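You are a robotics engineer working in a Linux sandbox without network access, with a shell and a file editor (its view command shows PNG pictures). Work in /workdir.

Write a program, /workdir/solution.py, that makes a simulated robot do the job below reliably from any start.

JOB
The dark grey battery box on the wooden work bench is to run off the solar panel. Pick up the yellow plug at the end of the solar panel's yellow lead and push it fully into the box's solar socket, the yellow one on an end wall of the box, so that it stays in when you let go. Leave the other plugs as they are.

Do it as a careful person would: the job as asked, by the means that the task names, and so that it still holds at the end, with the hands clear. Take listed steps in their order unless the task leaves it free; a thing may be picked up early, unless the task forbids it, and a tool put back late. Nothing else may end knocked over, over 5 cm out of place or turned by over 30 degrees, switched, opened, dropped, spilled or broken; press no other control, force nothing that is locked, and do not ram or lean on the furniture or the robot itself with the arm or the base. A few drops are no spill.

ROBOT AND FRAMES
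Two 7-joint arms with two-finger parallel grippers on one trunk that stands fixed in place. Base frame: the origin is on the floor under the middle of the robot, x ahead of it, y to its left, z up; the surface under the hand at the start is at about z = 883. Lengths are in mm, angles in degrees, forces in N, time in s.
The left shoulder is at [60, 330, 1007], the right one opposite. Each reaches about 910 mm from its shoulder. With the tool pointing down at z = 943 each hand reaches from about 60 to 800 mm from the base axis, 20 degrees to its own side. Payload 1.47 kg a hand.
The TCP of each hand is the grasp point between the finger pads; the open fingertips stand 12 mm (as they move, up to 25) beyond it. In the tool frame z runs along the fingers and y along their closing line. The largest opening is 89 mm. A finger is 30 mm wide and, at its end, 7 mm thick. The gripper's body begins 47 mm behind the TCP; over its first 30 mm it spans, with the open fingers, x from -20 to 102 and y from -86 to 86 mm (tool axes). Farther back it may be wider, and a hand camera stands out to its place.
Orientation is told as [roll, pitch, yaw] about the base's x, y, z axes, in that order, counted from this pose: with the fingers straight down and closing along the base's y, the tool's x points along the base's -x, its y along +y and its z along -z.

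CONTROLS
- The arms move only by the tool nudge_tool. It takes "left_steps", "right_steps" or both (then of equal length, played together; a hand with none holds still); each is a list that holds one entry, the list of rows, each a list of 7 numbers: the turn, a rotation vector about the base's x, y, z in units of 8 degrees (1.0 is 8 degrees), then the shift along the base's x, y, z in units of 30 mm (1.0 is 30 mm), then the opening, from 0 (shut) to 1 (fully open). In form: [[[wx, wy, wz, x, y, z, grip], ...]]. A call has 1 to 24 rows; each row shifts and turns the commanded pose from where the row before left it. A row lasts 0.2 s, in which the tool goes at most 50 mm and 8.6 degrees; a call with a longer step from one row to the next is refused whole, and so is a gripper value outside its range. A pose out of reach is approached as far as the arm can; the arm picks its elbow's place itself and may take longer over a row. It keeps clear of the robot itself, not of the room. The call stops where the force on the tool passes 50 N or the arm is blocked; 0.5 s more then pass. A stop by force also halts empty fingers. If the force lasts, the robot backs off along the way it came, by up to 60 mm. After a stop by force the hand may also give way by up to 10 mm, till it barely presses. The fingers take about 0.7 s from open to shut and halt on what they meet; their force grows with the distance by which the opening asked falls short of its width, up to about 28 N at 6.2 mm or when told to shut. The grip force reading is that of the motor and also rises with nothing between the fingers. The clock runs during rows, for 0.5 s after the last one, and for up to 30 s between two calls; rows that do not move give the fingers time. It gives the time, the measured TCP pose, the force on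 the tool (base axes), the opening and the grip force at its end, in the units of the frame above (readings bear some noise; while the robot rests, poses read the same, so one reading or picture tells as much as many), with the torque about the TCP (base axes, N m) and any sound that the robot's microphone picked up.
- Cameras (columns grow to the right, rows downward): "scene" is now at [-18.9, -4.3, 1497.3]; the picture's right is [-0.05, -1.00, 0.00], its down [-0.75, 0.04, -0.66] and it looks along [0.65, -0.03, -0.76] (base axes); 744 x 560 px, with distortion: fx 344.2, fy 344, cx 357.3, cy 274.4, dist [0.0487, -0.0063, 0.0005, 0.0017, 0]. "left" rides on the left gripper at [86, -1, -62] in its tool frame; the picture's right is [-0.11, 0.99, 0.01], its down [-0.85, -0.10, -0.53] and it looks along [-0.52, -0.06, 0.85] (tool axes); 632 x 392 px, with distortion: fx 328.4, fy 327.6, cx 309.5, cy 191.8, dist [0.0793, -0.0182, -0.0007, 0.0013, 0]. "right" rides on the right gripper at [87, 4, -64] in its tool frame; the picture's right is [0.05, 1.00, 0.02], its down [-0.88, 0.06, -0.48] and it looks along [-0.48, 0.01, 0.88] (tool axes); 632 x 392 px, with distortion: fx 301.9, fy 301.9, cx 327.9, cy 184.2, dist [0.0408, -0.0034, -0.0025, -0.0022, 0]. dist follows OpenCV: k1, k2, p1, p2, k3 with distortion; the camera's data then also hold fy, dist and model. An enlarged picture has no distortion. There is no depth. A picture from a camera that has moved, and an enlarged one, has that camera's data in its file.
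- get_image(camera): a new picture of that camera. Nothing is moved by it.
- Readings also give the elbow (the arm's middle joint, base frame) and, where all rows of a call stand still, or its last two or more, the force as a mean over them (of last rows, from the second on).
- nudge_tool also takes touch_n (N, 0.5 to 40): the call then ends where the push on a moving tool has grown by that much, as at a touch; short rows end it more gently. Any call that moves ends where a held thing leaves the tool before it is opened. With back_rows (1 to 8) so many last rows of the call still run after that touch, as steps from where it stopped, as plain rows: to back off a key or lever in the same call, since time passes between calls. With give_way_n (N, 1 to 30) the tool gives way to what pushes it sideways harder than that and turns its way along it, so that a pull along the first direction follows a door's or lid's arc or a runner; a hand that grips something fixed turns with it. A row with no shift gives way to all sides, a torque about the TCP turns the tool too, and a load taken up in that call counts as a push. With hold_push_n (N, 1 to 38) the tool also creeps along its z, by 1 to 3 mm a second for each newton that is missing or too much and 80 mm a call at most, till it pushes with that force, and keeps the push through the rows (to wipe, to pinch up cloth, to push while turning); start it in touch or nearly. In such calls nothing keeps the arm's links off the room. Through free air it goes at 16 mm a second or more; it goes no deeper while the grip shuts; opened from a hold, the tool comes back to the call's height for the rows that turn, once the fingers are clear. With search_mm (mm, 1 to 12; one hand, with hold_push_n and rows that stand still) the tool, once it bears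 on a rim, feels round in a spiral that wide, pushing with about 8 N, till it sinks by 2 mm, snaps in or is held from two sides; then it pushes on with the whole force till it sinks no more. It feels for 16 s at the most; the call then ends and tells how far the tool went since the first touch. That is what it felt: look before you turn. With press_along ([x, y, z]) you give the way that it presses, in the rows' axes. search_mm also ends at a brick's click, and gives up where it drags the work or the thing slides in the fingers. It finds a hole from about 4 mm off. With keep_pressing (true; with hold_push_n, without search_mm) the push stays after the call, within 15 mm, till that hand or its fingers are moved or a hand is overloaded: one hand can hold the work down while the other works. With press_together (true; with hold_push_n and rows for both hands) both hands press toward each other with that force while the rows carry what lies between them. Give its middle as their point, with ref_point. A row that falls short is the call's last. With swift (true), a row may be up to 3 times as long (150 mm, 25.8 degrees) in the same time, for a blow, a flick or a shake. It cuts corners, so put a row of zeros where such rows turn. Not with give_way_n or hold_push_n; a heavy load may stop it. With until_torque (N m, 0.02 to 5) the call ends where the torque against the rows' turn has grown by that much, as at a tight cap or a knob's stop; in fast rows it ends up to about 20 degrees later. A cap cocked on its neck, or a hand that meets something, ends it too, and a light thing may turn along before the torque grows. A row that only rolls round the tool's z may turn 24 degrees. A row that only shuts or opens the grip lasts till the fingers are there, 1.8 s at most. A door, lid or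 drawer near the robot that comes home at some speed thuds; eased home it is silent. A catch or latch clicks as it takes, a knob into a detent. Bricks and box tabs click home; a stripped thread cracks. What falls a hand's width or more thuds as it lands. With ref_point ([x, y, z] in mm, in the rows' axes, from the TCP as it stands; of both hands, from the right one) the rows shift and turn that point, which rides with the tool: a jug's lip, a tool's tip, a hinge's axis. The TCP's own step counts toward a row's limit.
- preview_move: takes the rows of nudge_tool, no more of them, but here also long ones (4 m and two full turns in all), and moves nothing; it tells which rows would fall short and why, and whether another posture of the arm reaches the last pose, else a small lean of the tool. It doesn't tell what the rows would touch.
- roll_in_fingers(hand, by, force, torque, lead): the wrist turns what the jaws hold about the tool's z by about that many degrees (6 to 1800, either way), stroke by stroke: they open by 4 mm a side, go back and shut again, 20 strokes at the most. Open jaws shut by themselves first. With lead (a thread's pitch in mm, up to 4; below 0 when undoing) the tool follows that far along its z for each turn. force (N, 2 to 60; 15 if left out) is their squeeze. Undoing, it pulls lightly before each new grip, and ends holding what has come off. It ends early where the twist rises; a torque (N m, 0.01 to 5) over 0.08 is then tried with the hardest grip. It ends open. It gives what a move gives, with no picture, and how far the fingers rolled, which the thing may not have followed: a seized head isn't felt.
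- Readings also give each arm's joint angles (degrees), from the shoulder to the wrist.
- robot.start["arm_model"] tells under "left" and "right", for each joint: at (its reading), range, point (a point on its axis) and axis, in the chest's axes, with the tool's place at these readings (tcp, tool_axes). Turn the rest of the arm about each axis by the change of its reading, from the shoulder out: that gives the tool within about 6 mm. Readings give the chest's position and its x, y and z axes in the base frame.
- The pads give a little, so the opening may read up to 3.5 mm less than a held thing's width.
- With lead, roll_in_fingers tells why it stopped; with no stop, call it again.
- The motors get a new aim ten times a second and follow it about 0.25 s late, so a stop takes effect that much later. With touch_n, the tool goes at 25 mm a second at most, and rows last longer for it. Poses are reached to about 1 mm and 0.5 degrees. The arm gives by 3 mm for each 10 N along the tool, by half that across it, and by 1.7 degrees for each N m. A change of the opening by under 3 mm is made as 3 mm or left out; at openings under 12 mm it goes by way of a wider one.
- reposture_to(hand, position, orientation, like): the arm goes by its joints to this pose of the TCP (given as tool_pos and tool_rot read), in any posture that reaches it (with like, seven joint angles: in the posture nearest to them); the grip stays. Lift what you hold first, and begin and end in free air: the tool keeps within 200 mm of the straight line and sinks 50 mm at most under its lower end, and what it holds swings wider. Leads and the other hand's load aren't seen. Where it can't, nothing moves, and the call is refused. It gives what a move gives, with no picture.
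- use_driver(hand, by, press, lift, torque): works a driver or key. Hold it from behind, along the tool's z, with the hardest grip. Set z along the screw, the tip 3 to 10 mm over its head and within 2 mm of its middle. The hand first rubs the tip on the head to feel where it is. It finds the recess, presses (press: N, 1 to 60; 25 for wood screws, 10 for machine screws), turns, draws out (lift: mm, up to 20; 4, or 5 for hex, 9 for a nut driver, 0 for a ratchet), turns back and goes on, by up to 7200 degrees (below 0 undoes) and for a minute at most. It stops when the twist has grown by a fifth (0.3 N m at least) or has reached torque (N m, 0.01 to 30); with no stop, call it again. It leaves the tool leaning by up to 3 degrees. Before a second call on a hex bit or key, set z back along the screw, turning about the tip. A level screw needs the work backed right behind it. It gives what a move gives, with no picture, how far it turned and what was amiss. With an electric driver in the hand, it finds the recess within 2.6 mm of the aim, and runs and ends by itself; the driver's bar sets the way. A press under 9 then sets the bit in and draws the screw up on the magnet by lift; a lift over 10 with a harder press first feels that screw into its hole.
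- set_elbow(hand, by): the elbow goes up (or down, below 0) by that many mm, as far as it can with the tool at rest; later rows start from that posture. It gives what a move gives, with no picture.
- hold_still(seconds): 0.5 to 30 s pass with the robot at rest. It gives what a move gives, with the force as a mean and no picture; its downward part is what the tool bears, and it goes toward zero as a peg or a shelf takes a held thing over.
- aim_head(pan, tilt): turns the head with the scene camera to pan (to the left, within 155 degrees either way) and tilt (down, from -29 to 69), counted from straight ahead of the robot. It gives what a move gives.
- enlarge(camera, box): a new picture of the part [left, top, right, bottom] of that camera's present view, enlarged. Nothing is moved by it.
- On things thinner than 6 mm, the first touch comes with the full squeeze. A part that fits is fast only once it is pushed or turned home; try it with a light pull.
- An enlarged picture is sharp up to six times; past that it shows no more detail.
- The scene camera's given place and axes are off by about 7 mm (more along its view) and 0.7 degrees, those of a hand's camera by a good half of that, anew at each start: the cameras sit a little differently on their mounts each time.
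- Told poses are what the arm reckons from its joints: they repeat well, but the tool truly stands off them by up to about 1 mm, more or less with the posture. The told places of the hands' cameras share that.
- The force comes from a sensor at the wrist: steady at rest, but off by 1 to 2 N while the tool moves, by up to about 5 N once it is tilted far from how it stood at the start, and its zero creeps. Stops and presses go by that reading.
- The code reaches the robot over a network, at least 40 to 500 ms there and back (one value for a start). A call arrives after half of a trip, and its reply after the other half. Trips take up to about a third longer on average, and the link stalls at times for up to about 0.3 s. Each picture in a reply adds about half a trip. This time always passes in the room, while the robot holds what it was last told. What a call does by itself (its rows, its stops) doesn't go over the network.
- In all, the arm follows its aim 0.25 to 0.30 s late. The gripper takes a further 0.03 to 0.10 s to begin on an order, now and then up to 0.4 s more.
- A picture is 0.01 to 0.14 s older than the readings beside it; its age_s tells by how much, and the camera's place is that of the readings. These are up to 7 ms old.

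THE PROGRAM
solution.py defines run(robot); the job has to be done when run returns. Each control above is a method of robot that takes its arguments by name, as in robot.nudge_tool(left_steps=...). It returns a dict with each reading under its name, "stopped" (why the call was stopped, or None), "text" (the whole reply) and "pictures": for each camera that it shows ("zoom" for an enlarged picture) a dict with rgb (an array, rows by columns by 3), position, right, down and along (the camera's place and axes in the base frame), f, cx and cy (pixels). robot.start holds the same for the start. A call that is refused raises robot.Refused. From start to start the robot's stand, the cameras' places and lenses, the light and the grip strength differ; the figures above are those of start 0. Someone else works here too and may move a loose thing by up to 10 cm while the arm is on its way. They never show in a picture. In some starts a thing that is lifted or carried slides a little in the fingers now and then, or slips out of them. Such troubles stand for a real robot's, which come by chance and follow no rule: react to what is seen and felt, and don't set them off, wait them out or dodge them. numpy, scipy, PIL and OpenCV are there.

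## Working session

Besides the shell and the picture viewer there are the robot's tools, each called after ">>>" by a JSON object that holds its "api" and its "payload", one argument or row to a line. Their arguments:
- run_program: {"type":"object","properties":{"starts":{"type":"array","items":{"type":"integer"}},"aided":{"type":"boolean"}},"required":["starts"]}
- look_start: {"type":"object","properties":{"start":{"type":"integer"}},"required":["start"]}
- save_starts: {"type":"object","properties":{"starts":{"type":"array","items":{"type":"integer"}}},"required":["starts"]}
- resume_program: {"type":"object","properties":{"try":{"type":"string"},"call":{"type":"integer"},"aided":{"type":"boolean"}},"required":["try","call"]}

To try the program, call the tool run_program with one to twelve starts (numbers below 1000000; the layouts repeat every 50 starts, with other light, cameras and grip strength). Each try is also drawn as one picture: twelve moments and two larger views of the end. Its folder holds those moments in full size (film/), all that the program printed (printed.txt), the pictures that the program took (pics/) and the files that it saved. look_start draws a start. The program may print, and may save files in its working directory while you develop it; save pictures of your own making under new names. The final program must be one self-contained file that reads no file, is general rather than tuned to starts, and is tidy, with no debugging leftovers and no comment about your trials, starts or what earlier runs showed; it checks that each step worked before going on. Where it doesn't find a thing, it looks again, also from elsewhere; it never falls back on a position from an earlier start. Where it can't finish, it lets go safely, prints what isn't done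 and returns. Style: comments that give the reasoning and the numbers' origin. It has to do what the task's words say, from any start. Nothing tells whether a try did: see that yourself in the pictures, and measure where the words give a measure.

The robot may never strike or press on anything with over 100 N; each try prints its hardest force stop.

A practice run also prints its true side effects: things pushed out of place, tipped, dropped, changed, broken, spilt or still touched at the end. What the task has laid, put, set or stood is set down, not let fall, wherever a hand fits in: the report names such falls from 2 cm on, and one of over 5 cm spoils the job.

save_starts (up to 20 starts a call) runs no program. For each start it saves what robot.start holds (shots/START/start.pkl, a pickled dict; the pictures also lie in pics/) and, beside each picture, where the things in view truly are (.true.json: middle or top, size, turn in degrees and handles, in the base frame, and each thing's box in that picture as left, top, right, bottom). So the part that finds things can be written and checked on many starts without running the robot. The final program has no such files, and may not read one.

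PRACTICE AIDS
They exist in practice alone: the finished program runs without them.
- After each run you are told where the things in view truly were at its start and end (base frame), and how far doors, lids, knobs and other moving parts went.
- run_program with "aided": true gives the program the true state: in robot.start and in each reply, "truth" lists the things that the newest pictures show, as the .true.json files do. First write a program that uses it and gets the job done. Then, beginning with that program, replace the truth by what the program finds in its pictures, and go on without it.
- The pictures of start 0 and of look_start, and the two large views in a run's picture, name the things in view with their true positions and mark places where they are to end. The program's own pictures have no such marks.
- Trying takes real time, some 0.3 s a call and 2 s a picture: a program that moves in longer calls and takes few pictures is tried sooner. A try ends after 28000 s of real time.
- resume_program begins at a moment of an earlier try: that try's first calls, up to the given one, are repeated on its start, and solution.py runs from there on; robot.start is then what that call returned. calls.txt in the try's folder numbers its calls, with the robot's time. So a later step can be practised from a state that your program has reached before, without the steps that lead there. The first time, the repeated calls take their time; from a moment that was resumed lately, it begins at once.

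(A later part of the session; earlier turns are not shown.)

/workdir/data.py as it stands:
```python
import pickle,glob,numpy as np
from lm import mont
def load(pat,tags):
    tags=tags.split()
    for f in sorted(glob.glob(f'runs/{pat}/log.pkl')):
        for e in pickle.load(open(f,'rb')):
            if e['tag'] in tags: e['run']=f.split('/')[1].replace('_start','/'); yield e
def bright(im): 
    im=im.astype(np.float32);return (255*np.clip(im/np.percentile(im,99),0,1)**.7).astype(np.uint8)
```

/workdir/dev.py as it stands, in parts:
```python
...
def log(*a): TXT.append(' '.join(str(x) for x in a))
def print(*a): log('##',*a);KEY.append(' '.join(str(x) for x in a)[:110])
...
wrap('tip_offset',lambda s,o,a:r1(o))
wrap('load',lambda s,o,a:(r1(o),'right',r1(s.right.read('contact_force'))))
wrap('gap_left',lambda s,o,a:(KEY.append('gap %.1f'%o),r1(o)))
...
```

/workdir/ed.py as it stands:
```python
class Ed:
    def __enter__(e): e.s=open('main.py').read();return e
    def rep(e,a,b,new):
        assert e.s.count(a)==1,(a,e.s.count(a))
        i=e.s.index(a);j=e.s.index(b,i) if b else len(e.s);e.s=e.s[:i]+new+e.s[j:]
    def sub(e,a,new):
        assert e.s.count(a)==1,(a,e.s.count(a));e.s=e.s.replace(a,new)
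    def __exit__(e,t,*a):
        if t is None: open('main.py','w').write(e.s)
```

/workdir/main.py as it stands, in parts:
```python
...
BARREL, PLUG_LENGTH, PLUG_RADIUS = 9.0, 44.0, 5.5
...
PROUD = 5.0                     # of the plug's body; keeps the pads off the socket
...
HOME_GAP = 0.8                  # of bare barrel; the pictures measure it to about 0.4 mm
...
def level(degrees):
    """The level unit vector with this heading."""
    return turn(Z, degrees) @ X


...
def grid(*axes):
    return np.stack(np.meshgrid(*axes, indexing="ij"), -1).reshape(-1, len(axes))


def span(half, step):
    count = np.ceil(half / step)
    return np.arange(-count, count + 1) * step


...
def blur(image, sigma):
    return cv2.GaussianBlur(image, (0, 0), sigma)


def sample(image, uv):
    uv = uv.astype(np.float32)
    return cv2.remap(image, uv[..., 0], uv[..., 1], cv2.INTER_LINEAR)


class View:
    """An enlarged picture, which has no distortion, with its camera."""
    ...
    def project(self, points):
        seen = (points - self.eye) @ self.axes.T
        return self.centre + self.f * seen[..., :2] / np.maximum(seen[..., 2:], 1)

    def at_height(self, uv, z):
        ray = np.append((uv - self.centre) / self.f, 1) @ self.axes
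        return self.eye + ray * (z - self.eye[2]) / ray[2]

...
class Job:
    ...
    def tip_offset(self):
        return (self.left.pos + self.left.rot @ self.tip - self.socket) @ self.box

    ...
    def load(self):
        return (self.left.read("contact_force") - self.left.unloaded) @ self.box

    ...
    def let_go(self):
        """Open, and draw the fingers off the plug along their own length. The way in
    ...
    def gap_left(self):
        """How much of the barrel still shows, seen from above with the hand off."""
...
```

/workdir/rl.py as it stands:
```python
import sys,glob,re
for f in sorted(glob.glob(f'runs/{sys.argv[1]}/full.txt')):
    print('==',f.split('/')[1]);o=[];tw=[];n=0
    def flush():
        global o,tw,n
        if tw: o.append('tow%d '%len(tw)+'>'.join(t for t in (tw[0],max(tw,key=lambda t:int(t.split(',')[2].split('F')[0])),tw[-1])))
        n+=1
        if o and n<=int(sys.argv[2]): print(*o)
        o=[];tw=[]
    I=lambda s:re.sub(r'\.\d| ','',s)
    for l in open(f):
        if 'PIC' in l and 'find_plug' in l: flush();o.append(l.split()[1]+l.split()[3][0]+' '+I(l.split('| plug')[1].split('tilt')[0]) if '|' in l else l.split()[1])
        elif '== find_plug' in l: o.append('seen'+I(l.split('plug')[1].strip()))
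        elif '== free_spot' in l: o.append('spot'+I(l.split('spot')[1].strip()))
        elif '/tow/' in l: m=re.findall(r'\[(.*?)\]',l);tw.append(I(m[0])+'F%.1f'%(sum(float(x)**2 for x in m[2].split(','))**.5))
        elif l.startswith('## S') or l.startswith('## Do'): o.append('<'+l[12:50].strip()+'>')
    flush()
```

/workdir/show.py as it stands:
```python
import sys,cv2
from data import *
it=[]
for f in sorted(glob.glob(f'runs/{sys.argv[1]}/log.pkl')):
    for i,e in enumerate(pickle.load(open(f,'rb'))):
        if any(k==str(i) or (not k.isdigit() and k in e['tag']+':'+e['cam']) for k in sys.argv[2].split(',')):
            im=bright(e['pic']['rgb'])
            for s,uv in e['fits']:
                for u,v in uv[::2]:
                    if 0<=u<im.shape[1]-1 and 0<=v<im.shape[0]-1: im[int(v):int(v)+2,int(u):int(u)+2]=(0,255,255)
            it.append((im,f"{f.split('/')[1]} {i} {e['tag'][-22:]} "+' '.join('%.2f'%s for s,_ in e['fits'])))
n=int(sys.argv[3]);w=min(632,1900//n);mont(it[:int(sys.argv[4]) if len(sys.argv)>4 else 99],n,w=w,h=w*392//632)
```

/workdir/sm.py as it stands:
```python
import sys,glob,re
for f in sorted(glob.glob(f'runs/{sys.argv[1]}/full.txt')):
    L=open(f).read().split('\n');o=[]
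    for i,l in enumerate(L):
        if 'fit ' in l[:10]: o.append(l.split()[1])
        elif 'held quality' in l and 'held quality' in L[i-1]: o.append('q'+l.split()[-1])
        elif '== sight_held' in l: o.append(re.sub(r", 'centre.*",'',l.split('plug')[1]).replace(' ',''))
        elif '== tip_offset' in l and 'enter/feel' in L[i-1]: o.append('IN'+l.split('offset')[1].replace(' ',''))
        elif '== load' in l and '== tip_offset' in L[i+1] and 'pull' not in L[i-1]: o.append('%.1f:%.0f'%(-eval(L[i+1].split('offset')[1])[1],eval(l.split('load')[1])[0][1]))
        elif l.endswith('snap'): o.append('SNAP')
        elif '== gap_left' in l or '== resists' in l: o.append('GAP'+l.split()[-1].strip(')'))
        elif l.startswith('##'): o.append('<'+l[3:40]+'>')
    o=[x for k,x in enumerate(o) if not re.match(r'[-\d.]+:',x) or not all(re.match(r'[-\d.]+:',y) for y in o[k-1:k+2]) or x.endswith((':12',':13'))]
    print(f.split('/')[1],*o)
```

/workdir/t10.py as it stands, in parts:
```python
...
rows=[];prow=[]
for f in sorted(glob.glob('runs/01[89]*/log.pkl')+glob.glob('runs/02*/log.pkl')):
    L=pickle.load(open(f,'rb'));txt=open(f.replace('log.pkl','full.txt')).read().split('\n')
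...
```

>>> {"api": "run_program", "payload": {
  "starts": [28,27,3],
  "aided": true
}}

```text
start 28: the program ran to its end; ended at 400 s after 227 calls; force stops 0; side effects: none; picture: runs/026_start28/film.png
truly, at the start (base frame, mm): solar panel plug middle [528.0, 68.0, 886.0], turned -79.0 degrees; battery box solar socket middle [815.0, -94.0, 948.0], turned 6.0 degrees; solar panel lead middle [607.0, 148.0, 883.0]; work light plug middle [579.0, -71.0, 886.0], turned 163.0 degrees; modem plug middle [534.0, -183.0, 886.0], turned -32.0 degrees
truly, at the end (base frame, mm): solar panel plug middle [813.0, -74.0, 948.0], turned -3.0 degrees; battery box solar socket middle [815.0, -94.0, 948.0], turned 6.0 degrees; work light plug middle [579.0, -71.0, 886.0], turned 165.0 degrees; solar panel lead middle [695.0, 74.0, 892.0]; work light lead middle [702.0, 34.0, 883.0]; red charger plug middle [646.0, -84.0, 886.0], turned -142.0 degrees; red charger lead middle [794.0, -52.0, 883.0]; modem plug middle [534.0, -183.0, 886.0], turned -32.0 degrees; battery box middle [791.0, -237.0, 953.0], turned -84.0 degrees; battery box switch middle [730.0, -268.0, 983.0], turned to -13.0 degrees (shut -13.0, open 13.0); battery box lid middle [792.0, -233.0, 1038.0], turned to -0.0 degrees (shut 0.0, open 112.0); battery box handle middle [814.0, -230.0, 1051.0], turned to -0.0 degrees (shut 0.0, open 90.0); work light switch middle [922.0, 32.0, 908.0], turned to -13.0 degrees (shut -13.0, open 13.0); work light middle [937.0, 34.0, 970.0], turned -84.0 degrees; fan plug middle [622.0, -306.0, 886.0], turned -167.0 degrees; solar panel middle [810.0, 282.0, 889.0], turned -84.0 degrees
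truly, parts that move: battery box switch turns from -13 (shut) to 13 (open) degrees: -13 at the start, -13 to -13 on the way, -13 at the end; work light switch turns from -13 (shut) to 13 (open) degrees: -13 at the start, -13 to -13 on the way, -13 at the end; test lamp switch turns from -13 (shut) to 13 (open) degrees: -13 at the start, -13 to -13 on the way, -13 at the end; battery box lid turns from 0 (shut) to 112 (open) degrees: -0 at the start, -0 to -0 on the way, -0 at the end; battery box handle turns from 0 (shut) to 90 (open) degrees: -0 at the start, -0 to -0 on the way, -0 at the end
Setback: the plug has slipped out.
Laying the plug where it can be picked up.
Laying the plug where it can be picked up.
Setback: stopped in row 4 (left hand): the held thing left the tool; the commanded pose is now the measured on
Laying the plug where it can be picked up.
Setback: the fingers did not get a proper hold.
Laying the plug where it can be picked up.
gap -0.2
gap -0.2
Done: the yellow plug is home in the solar socket.

start 27: the program ran to its end; ended at 335 s after 213 calls; force stops 0; side effects: none; picture: runs/026_start27/film.png
truly, at the start (base frame, mm): solar panel plug middle [526.0, 29.0, 888.0], turned -69.0 degrees; battery box solar socket middle [781.0, -176.0, 950.0], turned -1.0 degrees; modem plug middle [516.0, -263.0, 888.0], turned -1.0 degrees; work light plug middle [548.0, -158.0, 888.0], turned 160.0 degrees; red charger plug middle [604.0, -157.0, 888.0], turned 175.0 degrees; solar panel lead middle [576.0, 61.0, 885.0]; fan plug middle [570.0, -381.0, 888.0], turned 155.0 degrees; battery box switch middle [674.0, -339.0, 985.0], turned to -13.0 degrees (shut -13.0, open 13.0); water glass middle [609.0,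 334.0, 932.0], turned -96.0 degrees; battery box lid middle [741.0, -311.0, 1040.0], turned to -0.0 degrees (shut 0.0, open 112.0)
truly, at the end (base frame, mm): solar panel plug middle [781.0, -156.0, 950.0], turned 180.0 degrees; battery box solar socket middle [781.0, -176.0, 950.0], turned -1.0 degrees; solar panel lead middle [670.0, 6.0, 897.0]; work light lead middle [678.0, -51.0, 885.0]; red charger plug middle [604.0, -157.0, 888.0], turned 175.0 degrees; work light plug middle [547.0, -158.0, 888.0], turned 160.0 degrees; red charger lead middle [786.0, -133.0, 885.0]; modem plug middle [516.0, -263.0, 888.0], turned -1.0 degrees; battery box middle [739.0, -314.0, 955.0], turned -91.0 degrees; battery box switch middle [674.0, -339.0, 985.0], turned to -13.0 degrees (shut -13.0, open 13.0); battery box lid middle [741.0, -311.0, 1040.0], turned to -0.0 degrees (shut 0.0, open 112.0); battery box handle middle [763.0, -310.0, 1053.0], turned to -0.0 degrees (shut 0.0, open 90.0); work light switch middle [902.0, -64.0, 910.0], turned to -13.0 degrees (shut -13.0, open 13.0); work light middle [917.0, -64.0, 972.0], turned -91.0 degrees; fan plug middle [570.0, -381.0, 888.0], turned 155.0 degrees; solar panel middle [822.0, 198.0, 891.0], turned -91.0 degrees
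truly, parts that move: battery box switch turns from -13 (shut) to 13 (open) degrees: -13 at the start, -13 to -13 on the way, -13 at the end; battery box lid turns from 0 (shut) to 112 (open) degrees: -0 at the start, -0 to -0 on the way, -0 at the end; battery box handle turns from 0 (shut) to 90 (open) degrees: -0 at the start, -0 to -0 on the way, -0 at the end; work light switch turns from -13 (shut) to 13 (open) degrees: -13 at the start, -13 to -13 on the way, -13 at the end; test lamp switch turns from -13 (shut) to 13 (open) degrees: -13 at the start, -13 to -13 on the way, -13 at the end
Setback: the plug has slipped out.
Laying the plug where it can be picked up.
Laying the plug where it can be picked up.
Laying the plug where it can be picked up.
Setback: the fingers did not get a proper hold.
Laying the plug where it can be picked up.
gap -0.1
gap -0.1
Done: the yellow plug is home in the solar socket.

start 3: the program ran to its end; ended at 574 s after 356 calls; force stops 0; side effects: none; picture: runs/026_start3/film.png
truly, at the start (base frame, mm): solar panel plug middle [559.0, -63.0, 890.0], turned -87.0 degrees; battery box solar socket middle [730.0, -239.0, 952.0], turned -6.0 degrees; solar panel lead middle [572.0, 20.0, 887.0]; modem plug middle [424.0, -310.0, 890.0], turned -5.0 degrees; work light plug middle [456.0, -148.0, 890.0], turned 141.0 degrees; water glass middle [634.0, 280.0, 934.0], turned -68.0 degrees; battery box switch middle [610.0, -392.0, 987.0], turned to -13.0 degrees (shut -13.0, open 13.0); battery box lid middle [678.0, -371.0, 1042.0], turned to -0.0 degrees (shut 0.0, open 112.0); red charger plug middle [584.0, -230.0, 890.0], turned -141.0 degrees; battery box handle middle [700.0, -372.0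, 1055.0], turned to -0.0 degrees (shut 0.0, open 90.0)
truly, at the end (base frame, mm): solar panel plug middle [729.0, -223.0, 952.0], turned 175.0 degrees; battery box solar socket middle [727.0, -244.0, 952.0], turned -5.0 degrees; solar panel lead middle [628.0, -61.0, 902.0]; work light lead middle [637.0, -116.0, 887.0]; work light plug middle [451.0, -152.0, 890.0], turned 143.0 degrees; red charger plug middle [584.0, -230.0, 890.0], turned -141.0 degrees; red charger lead middle [736.0, -202.0, 887.0]; modem plug middle [424.0, -310.0, 890.0], turned -5.0 degrees; battery box middle [676.0, -379.0, 957.0], turned -95.0 degrees; battery box switch middle [610.0, -399.0, 987.0], turned to -13.0 degrees (shut -13.0, open 13.0); battery box lid middle [678.0, -376.0, 1042.0], turned to -0.0 degrees (shut 0.0, open 112.0); battery box handle middle [700.0, -377.0, 1055.0], turned to -0.0 degrees (shut 0.0, open 90.0); work light middle [875.0, -140.0, 974.0], turned -96.0 degrees; fan plug middle [503.0, -432.0, 890.0], turned 165.0 degrees; solar panel middle [801.0, 131.0, 893.0], turned -97.0 degrees; fan lead middle [587.0, -449.0, 887.0]
truly, parts that move: battery box switch turns from -13 (shut) to 13 (open) degrees: -13 at the start, -13 to -13 on the way, -13 at the end; battery box lid turns from 0 (shut) to 112 (open) degrees: -0 at the start, -0 to -0 on the way, -0 at the end; battery box handle turns from 0 (shut) to 90 (open) degrees: -0 at the start, -0 to -0 on the way, -0 at the end; battery box latch turns from 0 (shut) to 80 (open) degrees: -0 at the start, -0 to -0 on the way, -0 at the end; work light switch turns from -13 (shut) to 13 (open) degrees: -13 at the start, -13 to -13 on the way, -13 at the end; test lamp switch turns from -13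 (shut) to 13 (open) degrees: -13 at the start, -13 to -13 on the way, -13 at the end; test lamp head turns from 0 (shut) to 75 (open) degrees: -0 at the start, -0 to -0 on the way, -0 at the end
Laying the plug where it can be picked up.
Setback: the fingers did not get a proper hold.
Laying the plug where it can be picked up.
Setback: the fingers did not get a proper hold.
Laying the plug where it can be picked up.
Setback: the plug is no longer where it was seen.
Laying the plug where it can be picked up.
Setback: the plug has slipped out.
Laying the plug where it can be picked up.
Laying the plug where it can be picked up.
Laying the plug where it can be picked up.
gap 0.7
gap 0.7
Done: the yellow plug is home in the solar socket.
```

```bash
cd /workdir && python rl.py '026*' 10; python show.py '026*' find_plug 6 18
```

```text
== 026_start27
5s [526,29,888]hd21 seen([526,35,887],22) <the plug has slipped out.>
9s [814,-91,888]hd-19 seen([820,-93,887],-15) spot([388,167,887],-31) tow17 595,-3,925F0.2>580,7,978F0.2>403,155,977F1.8
11s [595,22,888]hd-15 seen([597,24,887],-15) spot([615,71,887],64) tow6 596,22,922F0.4>596,22,922F0.4>615,71,922F0.4
13s [616,71,891]hd42 seen([621,78,887],37) spot([540,72,887],86) <the fingers did not get a proper hold.>
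15s [616,71,891]hd42 seen([621,78,887],37) spot([540,82,887],86) tow6 627,81,922F0.6>627,81,922F0.6>541,82,921F0.4
17s [568,59,888]hd60 seen([565,63,887],60) <yellow plug is home in the solar sock>
== 026_start28
5s [528,68,886]hd11 seen([525,72,886],7) <the plug has slipped out.>
9s [833,-23,886]hd-31 seen([834,-25,886],-30) spot([430,252,886],-34) tow17 622,83,922F0.3>592,109,976F0.3>430,251,975F0.9
11s [626,128,886]hd-23 seen([422,266,886],127) spot([438,88,886],95) tow10 449,234,921F0.4>449,233,937F0.2>438,87,937F0.4
13s [605,115,886]hd29 seen([603,121,886],30) <stopped in row 4 (left hand): the held>
17s [628,121,890]hd22 seen([632,128,886],15) spot([647,166,886],73) <the fingers did not get a proper hold.>
19s [628,121,890]hd22 seen([632,128,886],15) spot([498,130,886],-0) tow8 594,109,921F0.6>578,112,938F0.2>498,130,937F0.4
21s [535,133,886]hd9 seen([533,138,886],7) <yellow plug is home in the solar sock>
== 026_start3
5s [559,-63,890]hd3 seen([566,-61,889],0) spot([571,1,889],81) <the fingers did not get a proper hold.>
7s [559,-63,890]hd3 seen([566,-61,889],0) spot([573,66,889],-93) tow11 497,-49,924F0.1>498,-49,956F0.2>573,66,956F0.5
9s [594,-17,890]hd-28 seen([549,40,889],97) <the plug is no longer where it was see>
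11s [594,-17,890]hd-28 seen([784,-48,889],45) spot([314,6,889],-6) <the fingers did not get a proper hold.>
13s [594,-16,890]hd-23 seen([547,39,889],97) spot([473,-19,889],38) <the fingers did not get a proper hold.>
15s [593,-19,890]hd-27 seen([548,40,889],97) spot([461,-29,889],39) <the fingers did not get a proper hold.>
17s [593,-19,890]hd-27 seen([548,39,889],97) spot([508,17,889],80) <the plug is no longer where it was see>
19l [593,-19,890]hd-27 seen([594,-19,889],-30) spot([433,-20,889],0) tow10 535,43,927F0.4>520,33,966F0.6>432,-20,965F0.4
21l [511,14,890]hd51 seen([515,16,889],52) <the plug has slipped out.>
```

View /workdir/pics/a.png

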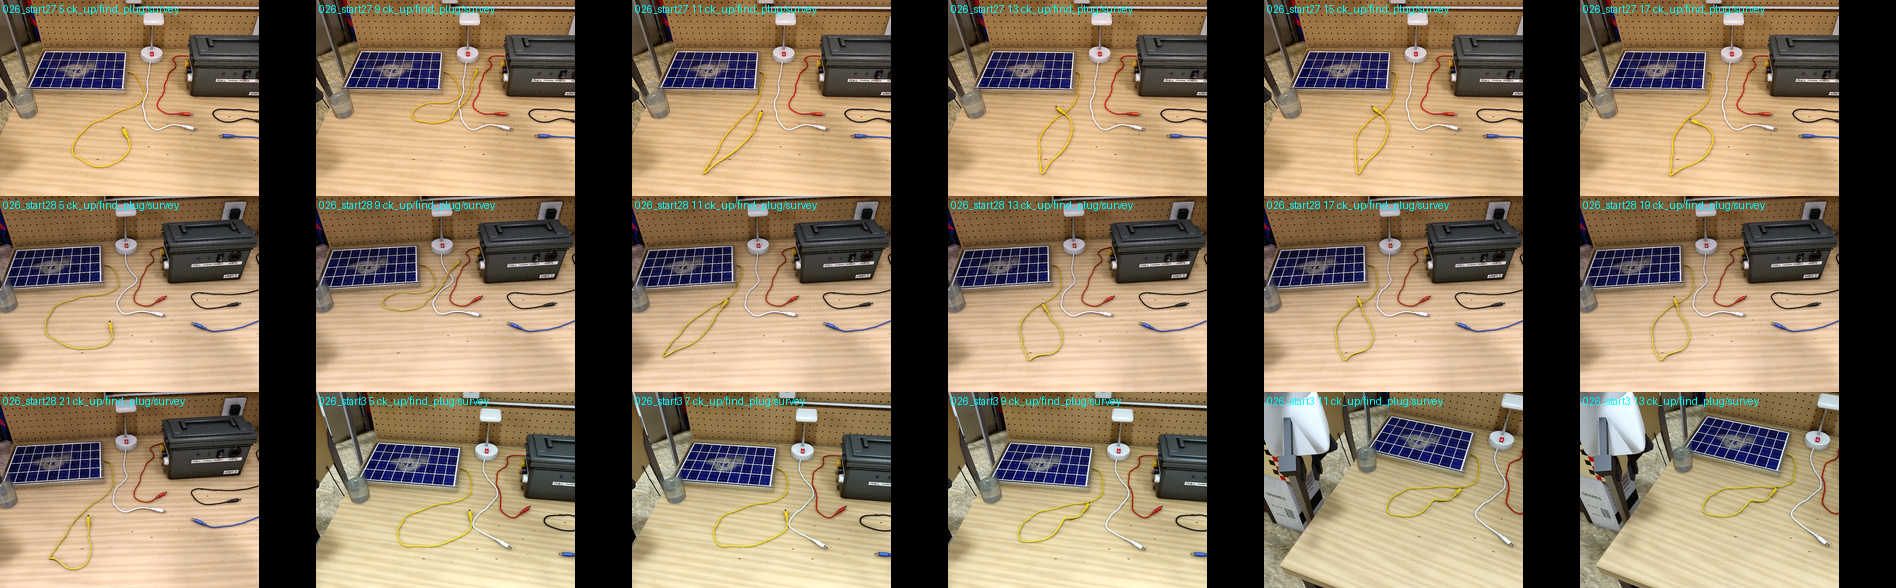

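```bash
cd /workdir && grep -A200 "enter/feel" runs/026_start3/full.txt | grep -E "== (load|tip_offset|gap|resi)|snap" | sed -E 's/.*snap.*/SNAP/; s/  == (load|tip_offset)//; s/ //g' | tr '\n' ' ' | sed "s/'right',//g" | cut -c1-2600; echo; python sm.py '026_start3' | sed 's/.*> \(.*q[01]\)/\1/'; python sm.py '020_start3' | sed 's/.*> \(.*q[01]\)/\1/'; grep -h -o '"[^"]*not pressed[^"]*"' -r runs/025_start3 2>/dev/null | head -2; ls runs/025_start3
```

```text
[0.1,-2.7,-0.1] ([2.6,-0.9,-0.7],[-1.4,-5.1,33.0]) [0.1,-2.7,-0.1] ([-2.2,4.1,0.7],[-1.0,-4.9,32.8]) [0.1,-2.6,-0.0] ([0.2,4.7,-0.5],[-1.1,-5.2,32.8]) [0.2,-2.6,-0.0] ([-2.3,8.4,0.7],[-0.8,-5.2,32.6]) [0.2,-2.8,-0.1] ([-0.0,8.6,-0.4],[-1.0,-5.3,32.9]) [0.2,-2.8,-0.0] ([-1.2,11.4,0.6],[-0.6,-5.4,32.8]) [0.2,-2.8,-0.1] ([-0.4,12.5,-0.3],[-1.1,-5.2,32.9]) [0.2,-2.5,-0.1] ([-0.9,15.0,0.8],[-0.7,-5.4,32.6]) [0.1,-3.3,-0.0] ([-1.1,17.0,0.0],[-0.7,-5.4,32.8]) [0.2,-3.4,-0.0] ([1.1,17.7,-0.3],[-1.1,-5.4,32.9]) [0.3,-3.4,-0.1] ([-1.0,21.1,0.2],[-0.9,-5.7,32.9]) [0.3,-3.4,-0.1] ([1.0,21.5,0.0],[-1.2,-5.4,32.7]) [0.4,-3.6,-0.1] ([-1.0,24.3,0.1],[-1.0,-5.5,33.0]) [0.9,-3.5,-0.1] ([0.9,25.4,-0.4],[-1.0,-5.4,32.8]) [1.1,-3.7,-0.2] ([0.6,26.7,-0.5],[-1.2,-5.7,33.0]) [1.0,-3.8,-0.2] ([3.7,26.1,-0.2],[-0.3,-5.7,32.6]) [1.6,-5.8,-0.5] ([2.4,28.1,0.2],[-1.3,-5.8,33.0]) [1.6,-5.9,-0.5] ([7.3,21.0,-0.6],[-10.1,-9.3,34.2]) [-0.5,-14.2,-0.3] ([7.3,21.0,-0.6],[-10.1,-9.3,34.2]) SNAP ([11.0,4.1,-1.0],[-8.4,-8.3,33.9]) ([4.9,5.4,-0.6],[-7.5,-8.1,33.6]) ([3.0,1.9,-0.5],[-7.1,-7.8,33.4]) ([0.7,3.2,-0.3],[-7.1,-8.1,33.4]) ([3.5,-0.6,-0.9],[-7.7,-8.0,33.8]) [-0.7,-15.1,-0.4] ([0.5,0.6,0.2],[-7.0,-7.9,33.5]) [-0.7,-15.1,-0.3] ([0.4,-2.3,0.4],[-7.1,-8.1,33.7]) ==resists_pullTrue ==gap_left(None,0.7) ==gap_left(None,0.7) 

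1.00 0.89 0.74 1.02 0.63 0.94 1.30 0.95 q1.01 ([-28.2,-0.5,24.3],3.8 IN[0.1,-2.7,-0.1] 2.7:-1 2.5:12 14.2:21 SNAP GAPTrue 0.88 GAP0.7 1.02 GAP0.7 <Done: the yellow plug is home in the >
0.83 0.80 0.97 0.98 0.95 q1.11 ([-32.7,-0.1,26.8],5.9 IN[0.2,-2.5,0.4] 2.5:-0 4.7:12 5.1:14 SNAP 8.5:12 9.1:13 9.1:18 0.93 GAP-0.4 1.04 GAP-0.3 <Done: the yellow plug is home in the >
calls.txt
film
film.png
full.txt
log.pkl
pics
printed.txt
solution.py
```

```bash
cd /workdir && python sm.py '0[12]*' 2>/dev/null | grep SNAP | sed -E 's/^([0-9]+)_start([0-9]+).* (q[01]\.[0-9]+ \(.*)/\2 \1 \3/; s/<Done.*//; s/ [01]\.[0-9][0-9] GAP/ G/g' | sort -n | cut -c1-150
```

```text
0 018 q1.37 ([-30.7,0.5,24.5],6.6 IN[0.4,-3.3,0.0] 3.3:0 7.5:10 SNAP 9.6:10 G0.1 G0.2 
1 019 q1.32 ([-29.9,-1.0,24.0],3.7 IN[0.1,-2.7,0.0] 2.7:1 4.2:12 4.7:13 5.7:17 SNAP 9.6:14 G-0.1 G-0.0 
2 019 q1.13 ([-28.9,-0.2,25.2],9.4 IN[-0.5,-3.2,0.1] 3.2:-1 4.7:13 4.8:12 5.8:17 SNAP 9.3:16 G0.2 G0.4 
3 020 q1.11 ([-32.7,-0.1,26.8],5.9 IN[0.2,-2.5,0.4] 2.5:-0 4.7:12 5.1:14 SNAP 8.5:12 9.1:13 9.1:18 G-0.4 G-0.3 
3 026 q1.01 ([-28.2,-0.5,24.3],3.8 IN[0.1,-2.7,-0.1] 2.7:-1 2.5:12 14.2:21 SNAP GAPTrue G0.7 G0.7 
4 018 q1.35 ([-28.6,0.1,24.2],5.4 IN[-0.1,-2.4,0.2] 2.4:1 4.7:13 7.5:13 SNAP 8.9:13 G-0.2 G-0.2 
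5 019 q1.34 ([-30.3,0.1,25.4],4.8 IN[-0.1,-2.4,-0.2] 2.4:-0 3.8:12 4.2:12 6.9:15 SNAP 7.6:17 G1.0 8.1:0 8.1:12 14.9:19 G-0.1 G-0.0 
5 020 q1.11 ([-28.8,-0.1,25.5],7.1 IN[0.3,-1.9,-0.4] 1.9:-0 3.8:12 4.0:13 4.7:16 SNAP 7.7:13 8.8:19 G-0.0 G-0.0 
6 020 q1.33 ([-30.1,0.3,23.7],3.7 IN[-0.2,-0.5,0.1] 0.5:-0 6.8:10 SNAP 8.1:10 8.7:14 G-0.0 G-0.0 
7 020 q1.02 ([-30.4,0.2,26.4],10.0 IN[-0.3,-0.1,-0.9] 0.1:-0 4.4:12 4.8:13 5.8:16 SNAP 8.7:14 9.5:20 G-0.2 G-0.1 
8 019 q1.15 ([-29.8,-0.0,24.6],6.8 IN[0.3,-2.3,0.2] 2.3:-0 3.9:12 5.0:17 SNAP 8.4:14 G0.5 G0.6 
9 020 q1.24 ([-30.5,0.6,24.5],4.3 IN[0.1,-3.5,0.2] 3.5:2 7.2:9 SNAP 9.4:8 9.6:14 G-0.2 G-0.1 
10 020 q1.27 ([-29.8,0.2,24.4],5.1 IN[0.1,-1.9,-0.2] 1.9:1 3.7:12 5.2:18 SNAP 9.0:16 9.1:22 G-0.3 G-0.2 
11 021 q1.49 ([-27.8,-0.4,22.6],5.2 IN[0.7,-3.0,-0.2] 3.0:1 5.0:12 5.9:12 SNAP 7.9:12 9.4:13 9.4:18 G-0.1 G-0.1 
12 021 q1.02 ([-29.4,0.3,24.7],8.8 IN[0.5,-2.6,-0.4] 2.6:1 4.4:13 6.2:22 SNAP 10.0:19 12.3:26 G0.1 G0.1 
13 021 q1.29 ([-28.6,-0.1,24.5],8.3 IN[0.3,-2.0,-0.4] 2.0:1 3.7:12 4.0:13 4.2:14 SNAP 8.4:12 8.4:19 G-0.1 G-0.0 
14 019 q1.40 ([-31.7,0.6,23.5],6.3 IN[0.6,-2.1,-0.0] 2.1:-0 3.7:13 5.2:21 SNAP 7.8:18 G-0.1 G-0.0 
15 021 q1.30 ([-29.4,0.4,24.7],4.5 IN[0.0,-2.0,0.2] 2.0:1 3.6:12 3.9:13 4.9:17 SNAP 8.8:12 9.0:21 G-0.1 G-0.1 
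16 020 q1.32 ([-27.5,-0.1,24.0],6.2 IN[0.1,-0.2,-0.5] 0.2:-0 3.0:12 3.1:12 6.1:18 SNAP 8.5:18 8.8:24 G0.1 G-0.0 
017_start2 SNAP
017_start4 SNAP
17 022 q1.35 ([-28.3,-1.1,25.9],10.1 IN[0.6,-1.5,-0.9] 1.5:0 3.5:12 3.6:13 4.9:22 SNAP 9.1:18 10.0:25 G-0.0 G0.1 
17 023 q1.42 ([-28.8,-0.7,24.7],9.3 IN[0.3,-1.8,0.1] 1.8:1 3.3:12 3.4:12 5.2:23 SNAP 9.2:18 16.5:24 G-0.0 G-0.0 
18 022 q1.12 ([-30.2,0.0,24.0],9.3 IN[0.9,-1.8,0.1] 1.8:-0 3.4:12 3.6:13 7.4:19 SNAP 8.9:19 9.1:24 G-0.0 G0.1 
19 021 q1.25 ([-29.1,-0.1,24.5],5.8 IN[0.3,-3.9,0.1] 3.9:-1 6.0:9 SNAP 7.9:9 9.4:12 9.3:14 G-0.2 G-0.2 
20 021 q1.26 ([-28.5,-1.3,24.3],8.9 IN[0.3,-0.4,-0.7] 0.4:-0 4.5:12 4.9:14 SNAP 8.2:12 8.9:18 G-0.0 G0.1 
21 021 q1.41 ([-29.4,-0.1,24.6],8.3 IN[0.5,-3.4,-0.1] 3.4:0 7.8:10 SNAP 9.2:11 9.2:15 G-0.0 G-0.1 
22 022 q1.32 ([-28.5,-0.0,23.2],5.5 IN[0.1,-0.7,0.4] 0.7:-0 7.4:9 SNAP 9.0:10 9.0:12 8.9:15 G-0.2 G-0.1 
22 024 q1.02 ([-26.5,-0.7,24.3],10.9 IN[0.4,-3.1,-0.0] 3.1:5 6.8:9 SNAP 9.0:9 9.1:13 G-0.1 G-0.0 
23 022 q1.35 ([-28.8,-0.1,24.7],6.0 IN[-0.0,-1.7,-0.3] 1.7:1 3.4:12 3.5:13 5.1:22 SNAP 9.2:19 14.0:28 G0.1 G0.2 
24 022 q1.34 ([-28.1,0.1,25.0],7.9 IN[0.3,-3.1,0.3] 3.1:2 6.6:9 SNAP 7.6:9 9.0:12 9.0:14 G-0.0 G0.1 
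25 021 q1.40 ([-29.9,0.3,24.1],5.1 IN[0.1,-0.5,0.1] 0.5:0 4.5:12 5.2:14 SNAP 8.7:10 9.1:13 9.1:18 G-0.1 G-0.2 
26 022 q1.21 ([-29.4,0.3,25.1],9.4 IN[0.8,-3.5,-0.3] 3.5:-0 7.1:12 7.6:16 SNAP 8.7:14 9.5:20 G-0.0 G-0.0 
27 022 q1.33 ([-28.6,-0.5,24.3],5.5 IN[-0.0,-0.1,0.4] 0.1:0 4.0:12 4.4:13 6.0:14 SNAP 8.3:13 8.5:20 G-0.1 G-0.1 
27 023 q1.02 ([-27.7,-0.4,25.9],12.3 IN[0.9,-0.6,0.3] 0.6:-0 4.4:12 4.8:12 5.2:13 7.8:14 SNAP 8.8:17 9.2:21 G-0.0 G0.1 
27 026 q1.36 ([-28.6,0.2,24.2],5.7 IN[-0.0,-2.5,0.5] 2.5:-0 4.4:13 7.1:14 SNAP 8.2:14 9.0:20 G-0.1 G-0.1 
28 023 q1.60 ([-27.9,0.0,24.7],8.2 IN[-0.1,-2.9,0.6] 2.9:1 7.3:10 SNAP 8.4:10 9.2:13 9.3:17 G-0.1 G-0.1 
28 025 q1.48 ([-27.9,-0.0,23.7],6.6 IN[-0.1,-2.9,0.2] 2.9:-0 7.3:11 SNAP 8.4:10 9.0:16 G-0.1 G-0.1 
28 026 q1.54 ([-27.5,-0.5,21.5],3.3 IN[0.2,-0.7,0.1] 0.7:-1 6.9:10 SNAP 8.8:11 8.8:14 G-0.2 G-0.2 
29 022 q0.99 ([-29.5,0.1,24.6],8.5 IN[0.7,-2.9,0.0] 2.9:-0 4.1:12 4.4:12 5.4:17 SNAP 8.3:15 9.2:21 G-0.0 G0.1 
```

```bash
cd /workdir && grep -E "PIC.*(take_aim|gap)|== sight_held|take_socket" runs/026_start3/full.txt | tail -8 | cut -c1-190; python show.py '026_start3' take_aim,release 3
```

```text
   PIC 37 enter/ta/take_aim left | plug [732.0, -196.0, 954.0] hd 266.0 tilt 89 inhand [-4.2, 1.7, 21.2] relsock [-2.5, 37.0, 2.0] sock [731.0, -233.0, 952.0] -6.0
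   PIC 38 enter/ta/take_aim right | plug [732.0, -196.0, 954.0] hd 266.0 tilt 89 inhand [-4.2, 1.7, 21.2] relsock [-2.5, 37.0, 2.0] sock [731.0, -233.0, 952.0] -6.0
  == take_socket ([730.5, -234.4, 950.1], -6.6, 'err', [-0.2, -1.3, -1.9])
  == sight_held_plug ([-28.2, -0.5, 24.3], 3.8, 'centre rel sock', [-1.9, 36.7, 1.5])
   PIC 39 release/gap_left right | plug [729.0, -223.0, 952.0] hd 264.0 tilt 90 inhand [-5.0, 0.7, 63.2] relsock [0.2, 15.1, 0.0] sock [728.0, -238.0, 952.0] -5.0
  == take_socket ([727.6, -239.4, 950.1], -5.5, 'err', [0.1, -1.4, -1.9])
   PIC 40 gap_left right | plug [729.0, -223.0, 952.0] hd 265.0 tilt 90 inhand [-72.3, -176.0, 112.7] relsock [0.2, 15.1, 0.0] sock [728.0, -238.0, 952.0] -5.0
  == take_socket ([728.0, -238.9, 950.1], -5.7, 'err', [0.5, -0.9, -1.9])
```

View /workdir/pics/a.png

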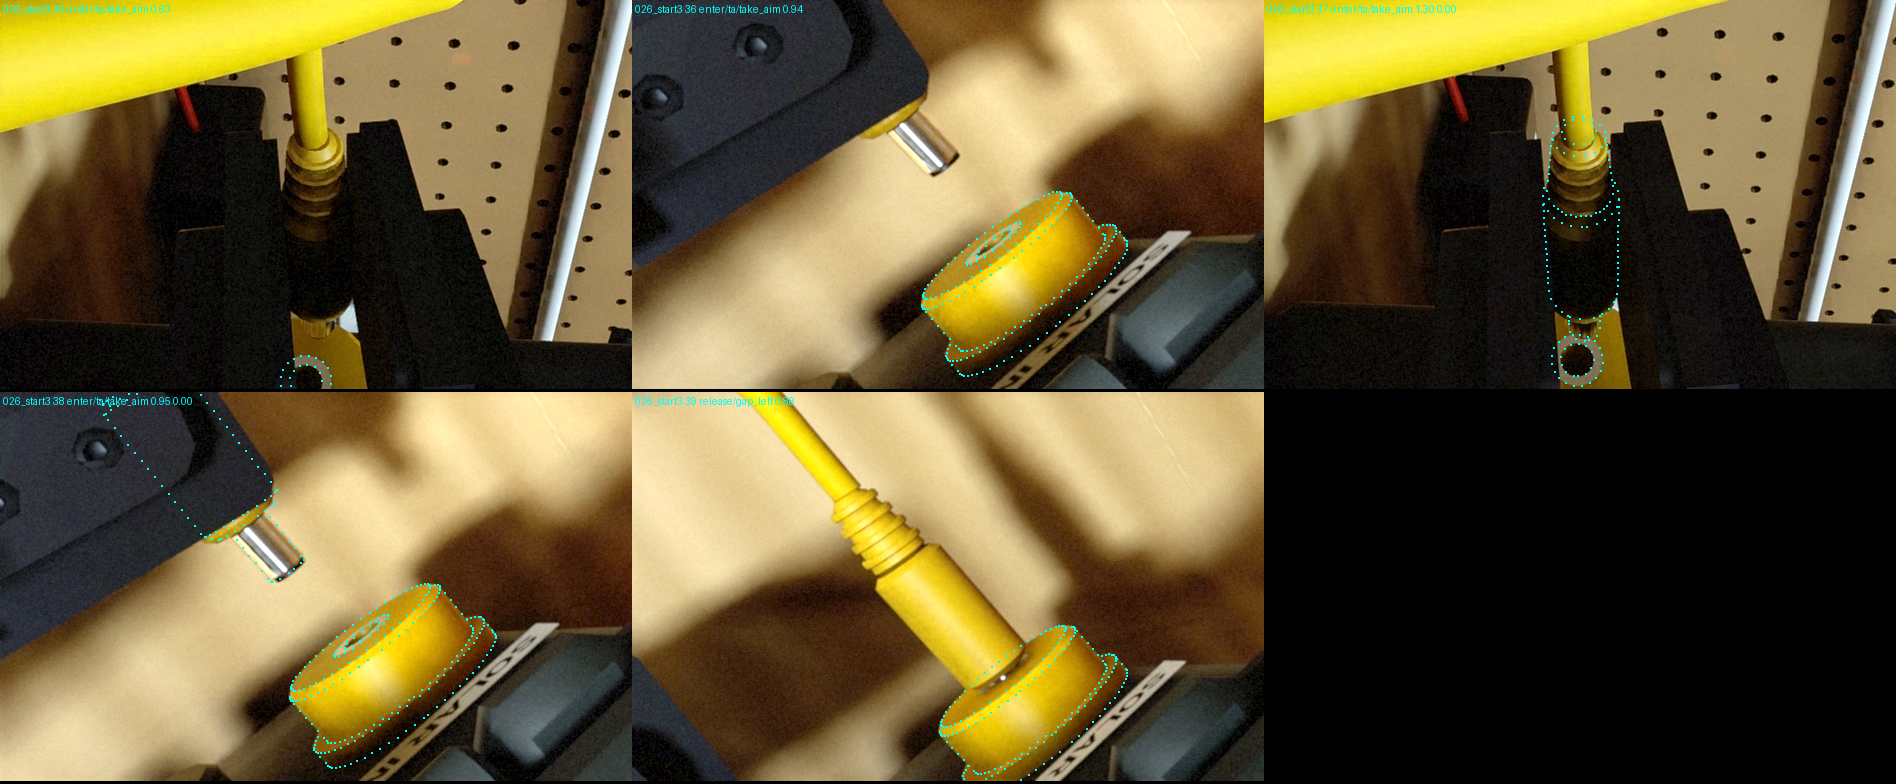

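```bash
cd /workdir && python - <<'E'
from ed import Ed
with Ed() as e:
    e.sub("""        start, hardest, snapped = self.tip_offset(), 0, False
""","""        start, hardest, snapped = self.tip_offset(), 0, False
        deepest = -BARREL - PROUD       # any farther, and it is the box that moves
""")
    e.sub("snapped, self.push_limit = True, hardest + 3","snapped, self.push_limit, deepest = True, hardest + 3, offset[1] - PROUD")
    e.sub("or offset[1] < -BARREL - PROUD:","or offset[1] < deepest:")
    e.sub("""        for _ in range(3):
            self.let_go()
            gap = self.gap_left()
            if gap < HOME_GAP:""","""        for enough in (HOME_GAP / 2, HOME_GAP, HOME_GAP):       # in doubt, push once more
            self.let_go()
            gap = self.gap_left()
            if gap < enough:""")
E
cat > t11.py <<'E'
import pickle,glob,numpy as np,re
from main import *
View._edges=lambda s,x:None
D=[];seen=set()
for f in sorted(glob.glob('runs/01[89]*/log.pkl')+glob.glob('runs/0[23]*/log.pkl')):
    for i,e in enumerate(pickle.load(open(f,'rb'))):
        if 'find_plug' not in e['tag'] or '022_start28' in f or not e['T']: continue
        p=e['T']['solar panel plug'];key=(tuple(p['centre']),tuple(np.round(e['pic']['along'],1)))
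        if key in seen: continue
        seen.add(key);v=View(e['pic'],e['corr']);z=e['socket'][2]-68+5.5
        t=np.arange(700);uv=v.project(grid(t+300,t-350,[z])).reshape(700,700,2)
        colour=sample(v.yellow,uv);green=sample(blur(v.rgb,.7),uv)[...,1]
        wood=cv2.medianBlur((255*colour.clip(0,1)).astype(np.uint8),41)/np.float32(255)
        g=green/(cv2.medianBlur(green.astype(np.uint8),41)+1.)
        D.append(dict(n=f.split('/')[1].replace('_start',':')+'/%d'%i+e['cam'][0],colour=colour.astype('f2'),wood=wood.astype('f2'),g=g.astype('f2'),P=np.array(p['centre'][:2])-[300,-350],hd=p['yaw']+90,S=v.at_height(v.project(e['socket']),z)[:2]-[300,-350]))
pickle.dump(D,open('fp.pkl','wb'));print(len(D))
E
python t11.py; cat > t12.py <<'E'
import pickle,numpy as np,sys
from main import *
D=pickle.load(open('fp.pkl','rb'));off=grid(span(36,1),span(36,1),[0]);yaws=np.arange(0,360,7.5)
def K(f):
    o=[]
    for yaw in yaws:
        m=f(off@level(yaw),abs(off@level(yaw+90)));o.append((m/m.sum()).reshape(73,73).astype('f4'))
    return np.array(o)
body=K(lambda a,s:(abs(a)<10)&(s<4.8));tail=K(lambda a,s:(a<-11)&(a>-32)&(s<2.2));beside=K(lambda a,s:(abs(a)<11)&(s>7.5)&(s<11));before=K(lambda a,s:(a>12)&(a<21)&(s<6));barrel=K(lambda a,s:(a>12)&(a<19)&(s<2.5))
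C=[]
for d in D:
    c,w,g=[d[k].astype('f4') for k in('colour','wood','g')];base=np.maximum(w,np.median(w[w>.08]))
    y=np.clip((c-base-.05)/.2,0,1);y2=np.clip((c-base-.05)/.4,0,1);metal=np.clip((w-c)/.15,0,1)*(w>.08);dark=np.clip((0.8-g)/.4,0,1)*(w>.08)*(1-y)
    sc=np.array([cv2.filter2D(y,-1,k) for k in body+.4*tail-.4*beside-.4*before])
    sx,sy=np.clip(d['S'],35,700).astype(int);sc[:,sx-35:sx+35,sy-25:sy+12]=0
    idx=np.argwhere(sc>min(sc.max()-.3,0.75));idx=idx[np.argsort(-sc[tuple(idx.T)])[:6000]]
    pads=[np.pad(a,36) for a in(y,y2,metal,dark)];F=[]
    for k,x,yy in idx:
        a,b,m,dk=[p[x:x+73,yy:yy+73].ravel() for p in pads]
        F.append([a@body[k].ravel(),b@body[k].ravel(),a@tail[k].ravel(),a@beside[k].ravel(),a@before[k].ravel(),m@barrel[k].ravel(),dk@barrel[k].ravel()])
    C.append((d['n'],np.array(F),np.linalg.norm(idx[:,1:]-d['P'],axis=1),(yaws[idx[:,0]]-d['hd']+180)%360-180))
pickle.dump(C,open('fc.pkl','wb'))
E
time python t12.py
```

```text
205
real	3m12.363s
user	3m6.746s
sys	0m5.779s
```

```bash
cd /workdir && grep -n "deepest" main.py && cat > t13.py <<'E'
import pickle,numpy as np,itertools
C=pickle.load(open('fc.pkl','rb'))
def ev(w,verbose=False):
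    bad=[];ms=[];ts=[];fs=[]
    for n,F,d,a in C:
        s=F@w;good=d<16;k=s.argmax()
        t=s[good].max() if good.any() else 0;f=s[d>30].max() if (d>30).any() else 0
        ms.append((t-f)/np.maximum(w,0).sum());ts.append(t);fs.append(f)
        if not good[k]: bad.append((n,int(d[k]),round(float(s[k]),2),round(float(t),2)))
        elif abs(a[k])>20 and verbose: print('dir',n,int(a[k]),end='; ')
    if verbose: print('\n',w,len(bad),bad,'\n true',np.percentile(ts,[0,2,5,10,50]).round(2),'false',np.percentile(fs,[50,80,90,95,100]).round(2))
    return len(bad),np.mean(np.minimum(ms,.1))
ev(np.array([1,0,.4,-.6,-.6,0,0]),True)
R=[]
for b,t,bs,bf,m,dk in itertools.product((0,.5,1),(.2,.4),(-.15,-.3,-.6),(-.15,-.3,-.6),(0,.2,.4),(0,.2,.4)):
    w=np.array([b,1-b,t,bs,bf,m,dk]);n,mg=ev(w);R.append((-mg,n,w))
R.sort(key=lambda r:r[0])
for r in R[:5]: print(r)
for r in [r for r in R if r[2][5]==0 and r[2][6]==0][:3]: print(r)
for r in [r for r in R if r[2][0]==1 and r[2][6]==0][:3]: print(r)
ev(R[0][2],True)
E
python t13.py
```

```text
941:        deepest = -BARREL - PROUD       # any farther, and it is the box that moves
947:                snapped, self.push_limit, deepest = True, hardest + 3, offset[1] - PROUD
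950:            if missed or force[1] > self.push_limit or offset[1] < deepest:
dir 023:17/13s -31; dir 023:22/55l -175; dir 023:27/11s -178; dir 023:27/14s -168; dir 023:27/16s -168; dir 024:28/23l -23; dir 024:28/44l -23; dir 024:28/78s -39; dir 024:28/80s -29; dir 025:27/51l 169; dir 025:27/53l -168; 
 [ 1.   0.   0.4 -0.6 -0.6  0.   0. ] 25 [('023:27/13s', 16, 1.07, 1.06), ('023:28/11s', 241, 1.25, 1.06), ('023:28/13s', 239, 1.29, 1.06), ('023:28/15l', 113, 1.15, 1.05), ('023:28/16s', 244, 1.2, 1.06), ('023:28/18s', 187, 1.16, 1.15), ('024:27/11s', 140, 1.2, 1.15), ('024:27/13s', 137, 1.26, 1.17), ('024:28/11s', 158, 1.06, 0.96), ('024:28/12s', 130, 1.07, 0.96), ('024:28/40l', 108, 1.29, 1.23), ('024:28/42s', 71, 1.27, 0.0), ('025:27/47l', 115, 1.15, 0.0), ('025:27/49l', 107, 1.06, 0.0), ('025:27/54s', 54, 1.3, 1.2), ('025:27/57s', 54, 1.3, 1.2), ('025:27/59s', 54, 1.31, 1.19), ('025:3/17s', 31, 1.37, 1.13), ('025:3/19s', 30, 1.35, 1.11), ('025:3/22s', 33, 1.38, 1.14), ('026:28/11s', 248, 1.12, 1.05), ('026:3/9s', 75, 1.19, 1.1), ('026:3/11s', 194, 1.19, 1.08), ('026:3/13s', 74, 1.2, 1.13), ('026:3/15s', 76, 1.22, 1.14)] 
 true [0.   0.96 1.06 1.12 1.34] false [1.09 1.16 1.21 1.29 1.38]
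(np.float64(-0.082451204571026), 7, array([ 0.5 ,  0.5 ,  0.2 , -0.15, -0.3 ,  0.  ,  0.2 ]))
(np.float64(-0.08225005564760118), 10, array([ 0.  ,  1.  ,  0.2 , -0.15, -0.3 ,  0.  ,  0.2 ]))
(np.float64(-0.0820977990634379), 8, array([ 0.5 ,  0.5 ,  0.2 , -0.15, -0.15,  0.  ,  0.2 ]))
(np.float64(-0.08156204736789167), 8, array([ 1.  ,  0.  ,  0.2 , -0.15, -0.15,  0.  ,  0.2 ]))
(np.float64(-0.08141578034304617), 11, array([ 0.  ,  1.  ,  0.2 , -0.15, -0.15,  0.  ,  0.2 ]))
(np.float64(-0.0773699248828838), 12, array([ 0.5 ,  0.5 ,  0.2 , -0.15, -0.3 ,  0.  ,  0.  ]))
(np.float64(-0.0772437480405263), 15, array([ 0.5 ,  0.5 ,  0.2 , -0.15, -0.6 ,  0.  ,  0.  ]))
(np.float64(-0.07687953301095844), 14, array([ 0.  ,  1.  ,  0.2 , -0.15, -0.6 ,  0.  ,  0.  ]))
(np.float64(-0.07579986701211483), 11, array([ 1.  ,  0.  ,  0.2 , -0.15, -0.15,  0.2 ,  0.  ]))
(np.float64(-0.0754955354978937), 13, array([ 1.  ,  0.  ,  0.2 , -0.15, -0.3 ,  0.2 ,  0.  ]))
(np.float64(-0.07497018675561308), 13, array([ 1.  ,  0.  ,  0.4 , -0.15, -0.3 ,  0.2 ,  0.  ]))
dir 023:22/55l -175; dir 023:27/11s -178; dir 023:28/11s 179; dir 023:28/13s 179; dir 023:28/15l 179; dir 023:28/16s 179; dir 023:28/18s 157; dir 024:28/11s 33; dir 024:28/12s 26; dir 024:28/23l -23; dir 024:28/40l -30; dir 024:28/44l -23; dir 024:28/48l -20; dir 024:28/52l -27; dir 024:28/78s -39; dir 024:28/80s -29; dir 025:27/51l 169; dir 025:27/53l -168; dir 025:27/54s -176; dir 025:27/57s -176; dir 025:27/59s -176; 
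 [ 0.5   0.5   0.2  -0.15 -0.3   0.    0.2 ] 7 [('023:22/25s', 77, 0.88, 0.85), ('024:28/42s', 71, 0.89, 0.0), ('025:27/47l', 115, 0.84, 0.0), ('025:27/49l', 107, 0.78, 0.0), ('025:3/17s', 31, 1.13, 1.1), ('025:3/19s', 30, 1.1, 1.07), ('025:3/22s', 32, 1.14, 1.13)] 
 true [0.   0.78 0.92 0.98 1.14] false [0.84 0.91 0.96 0.99 1.14]
```

```bash
cd /workdir && sed -i '/^ev(np.array/,$d' t13.py && echo "ev(np.array([1,0,.2,-.15,-.2,0,.2]),True)" >> t13.py && python t13.py | tail -2; python - <<'E'
import pickle,numpy as np
C=pickle.load(open('fc.pkl','rb'));w=np.array([1,0,.2,-.15,-.2,0,.2]);o=[]
for n,F,d,a in C:
    if int(n[:3])<=22:
        s=F@w;g=(d<16)&(abs(a)<20);r=(d<30)&(abs(a)>90);k=s.argmax()
        o.append((round(s[g].max(),2),round(s[d>30].max(initial=0),2),round(s[r].max(initial=0),2),int(d[k]),int(a[k])))
o=np.array(o);print(len(o),o.min(0),o.max(0),np.abs(o).mean(0).round(2),(o[:,0]-o[:,1]).min(),(o[:,0]-o[:,2]).min())
E
```

```text
 [ 1.    0.    0.2  -0.15 -0.2   0.    0.2 ] 7 [('023:22/55l', 55, 0.85, 0.84), ('024:28/42s', 71, 1.08, 0.0), ('025:27/47l', 115, 1.01, 0.0), ('025:27/49l', 107, 0.93, 0.0), ('025:3/17s', 31, 1.2, 1.17), ('025:3/19s', 30, 1.18, 1.14), ('025:3/22s', 33, 1.19, 1.19)] 
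 true [0.   0.99 1.13 1.15 1.26] false [1.   1.06 1.1  1.14 1.2 ]
64 [ 1.15  0.72  0.9   1.   -6.  ] [ 1.33  1.05  1.09 11.    4.  ] [1.27 0.95 1.03 5.84 2.19] 0.22999999999999998 0.16999999999999993
```

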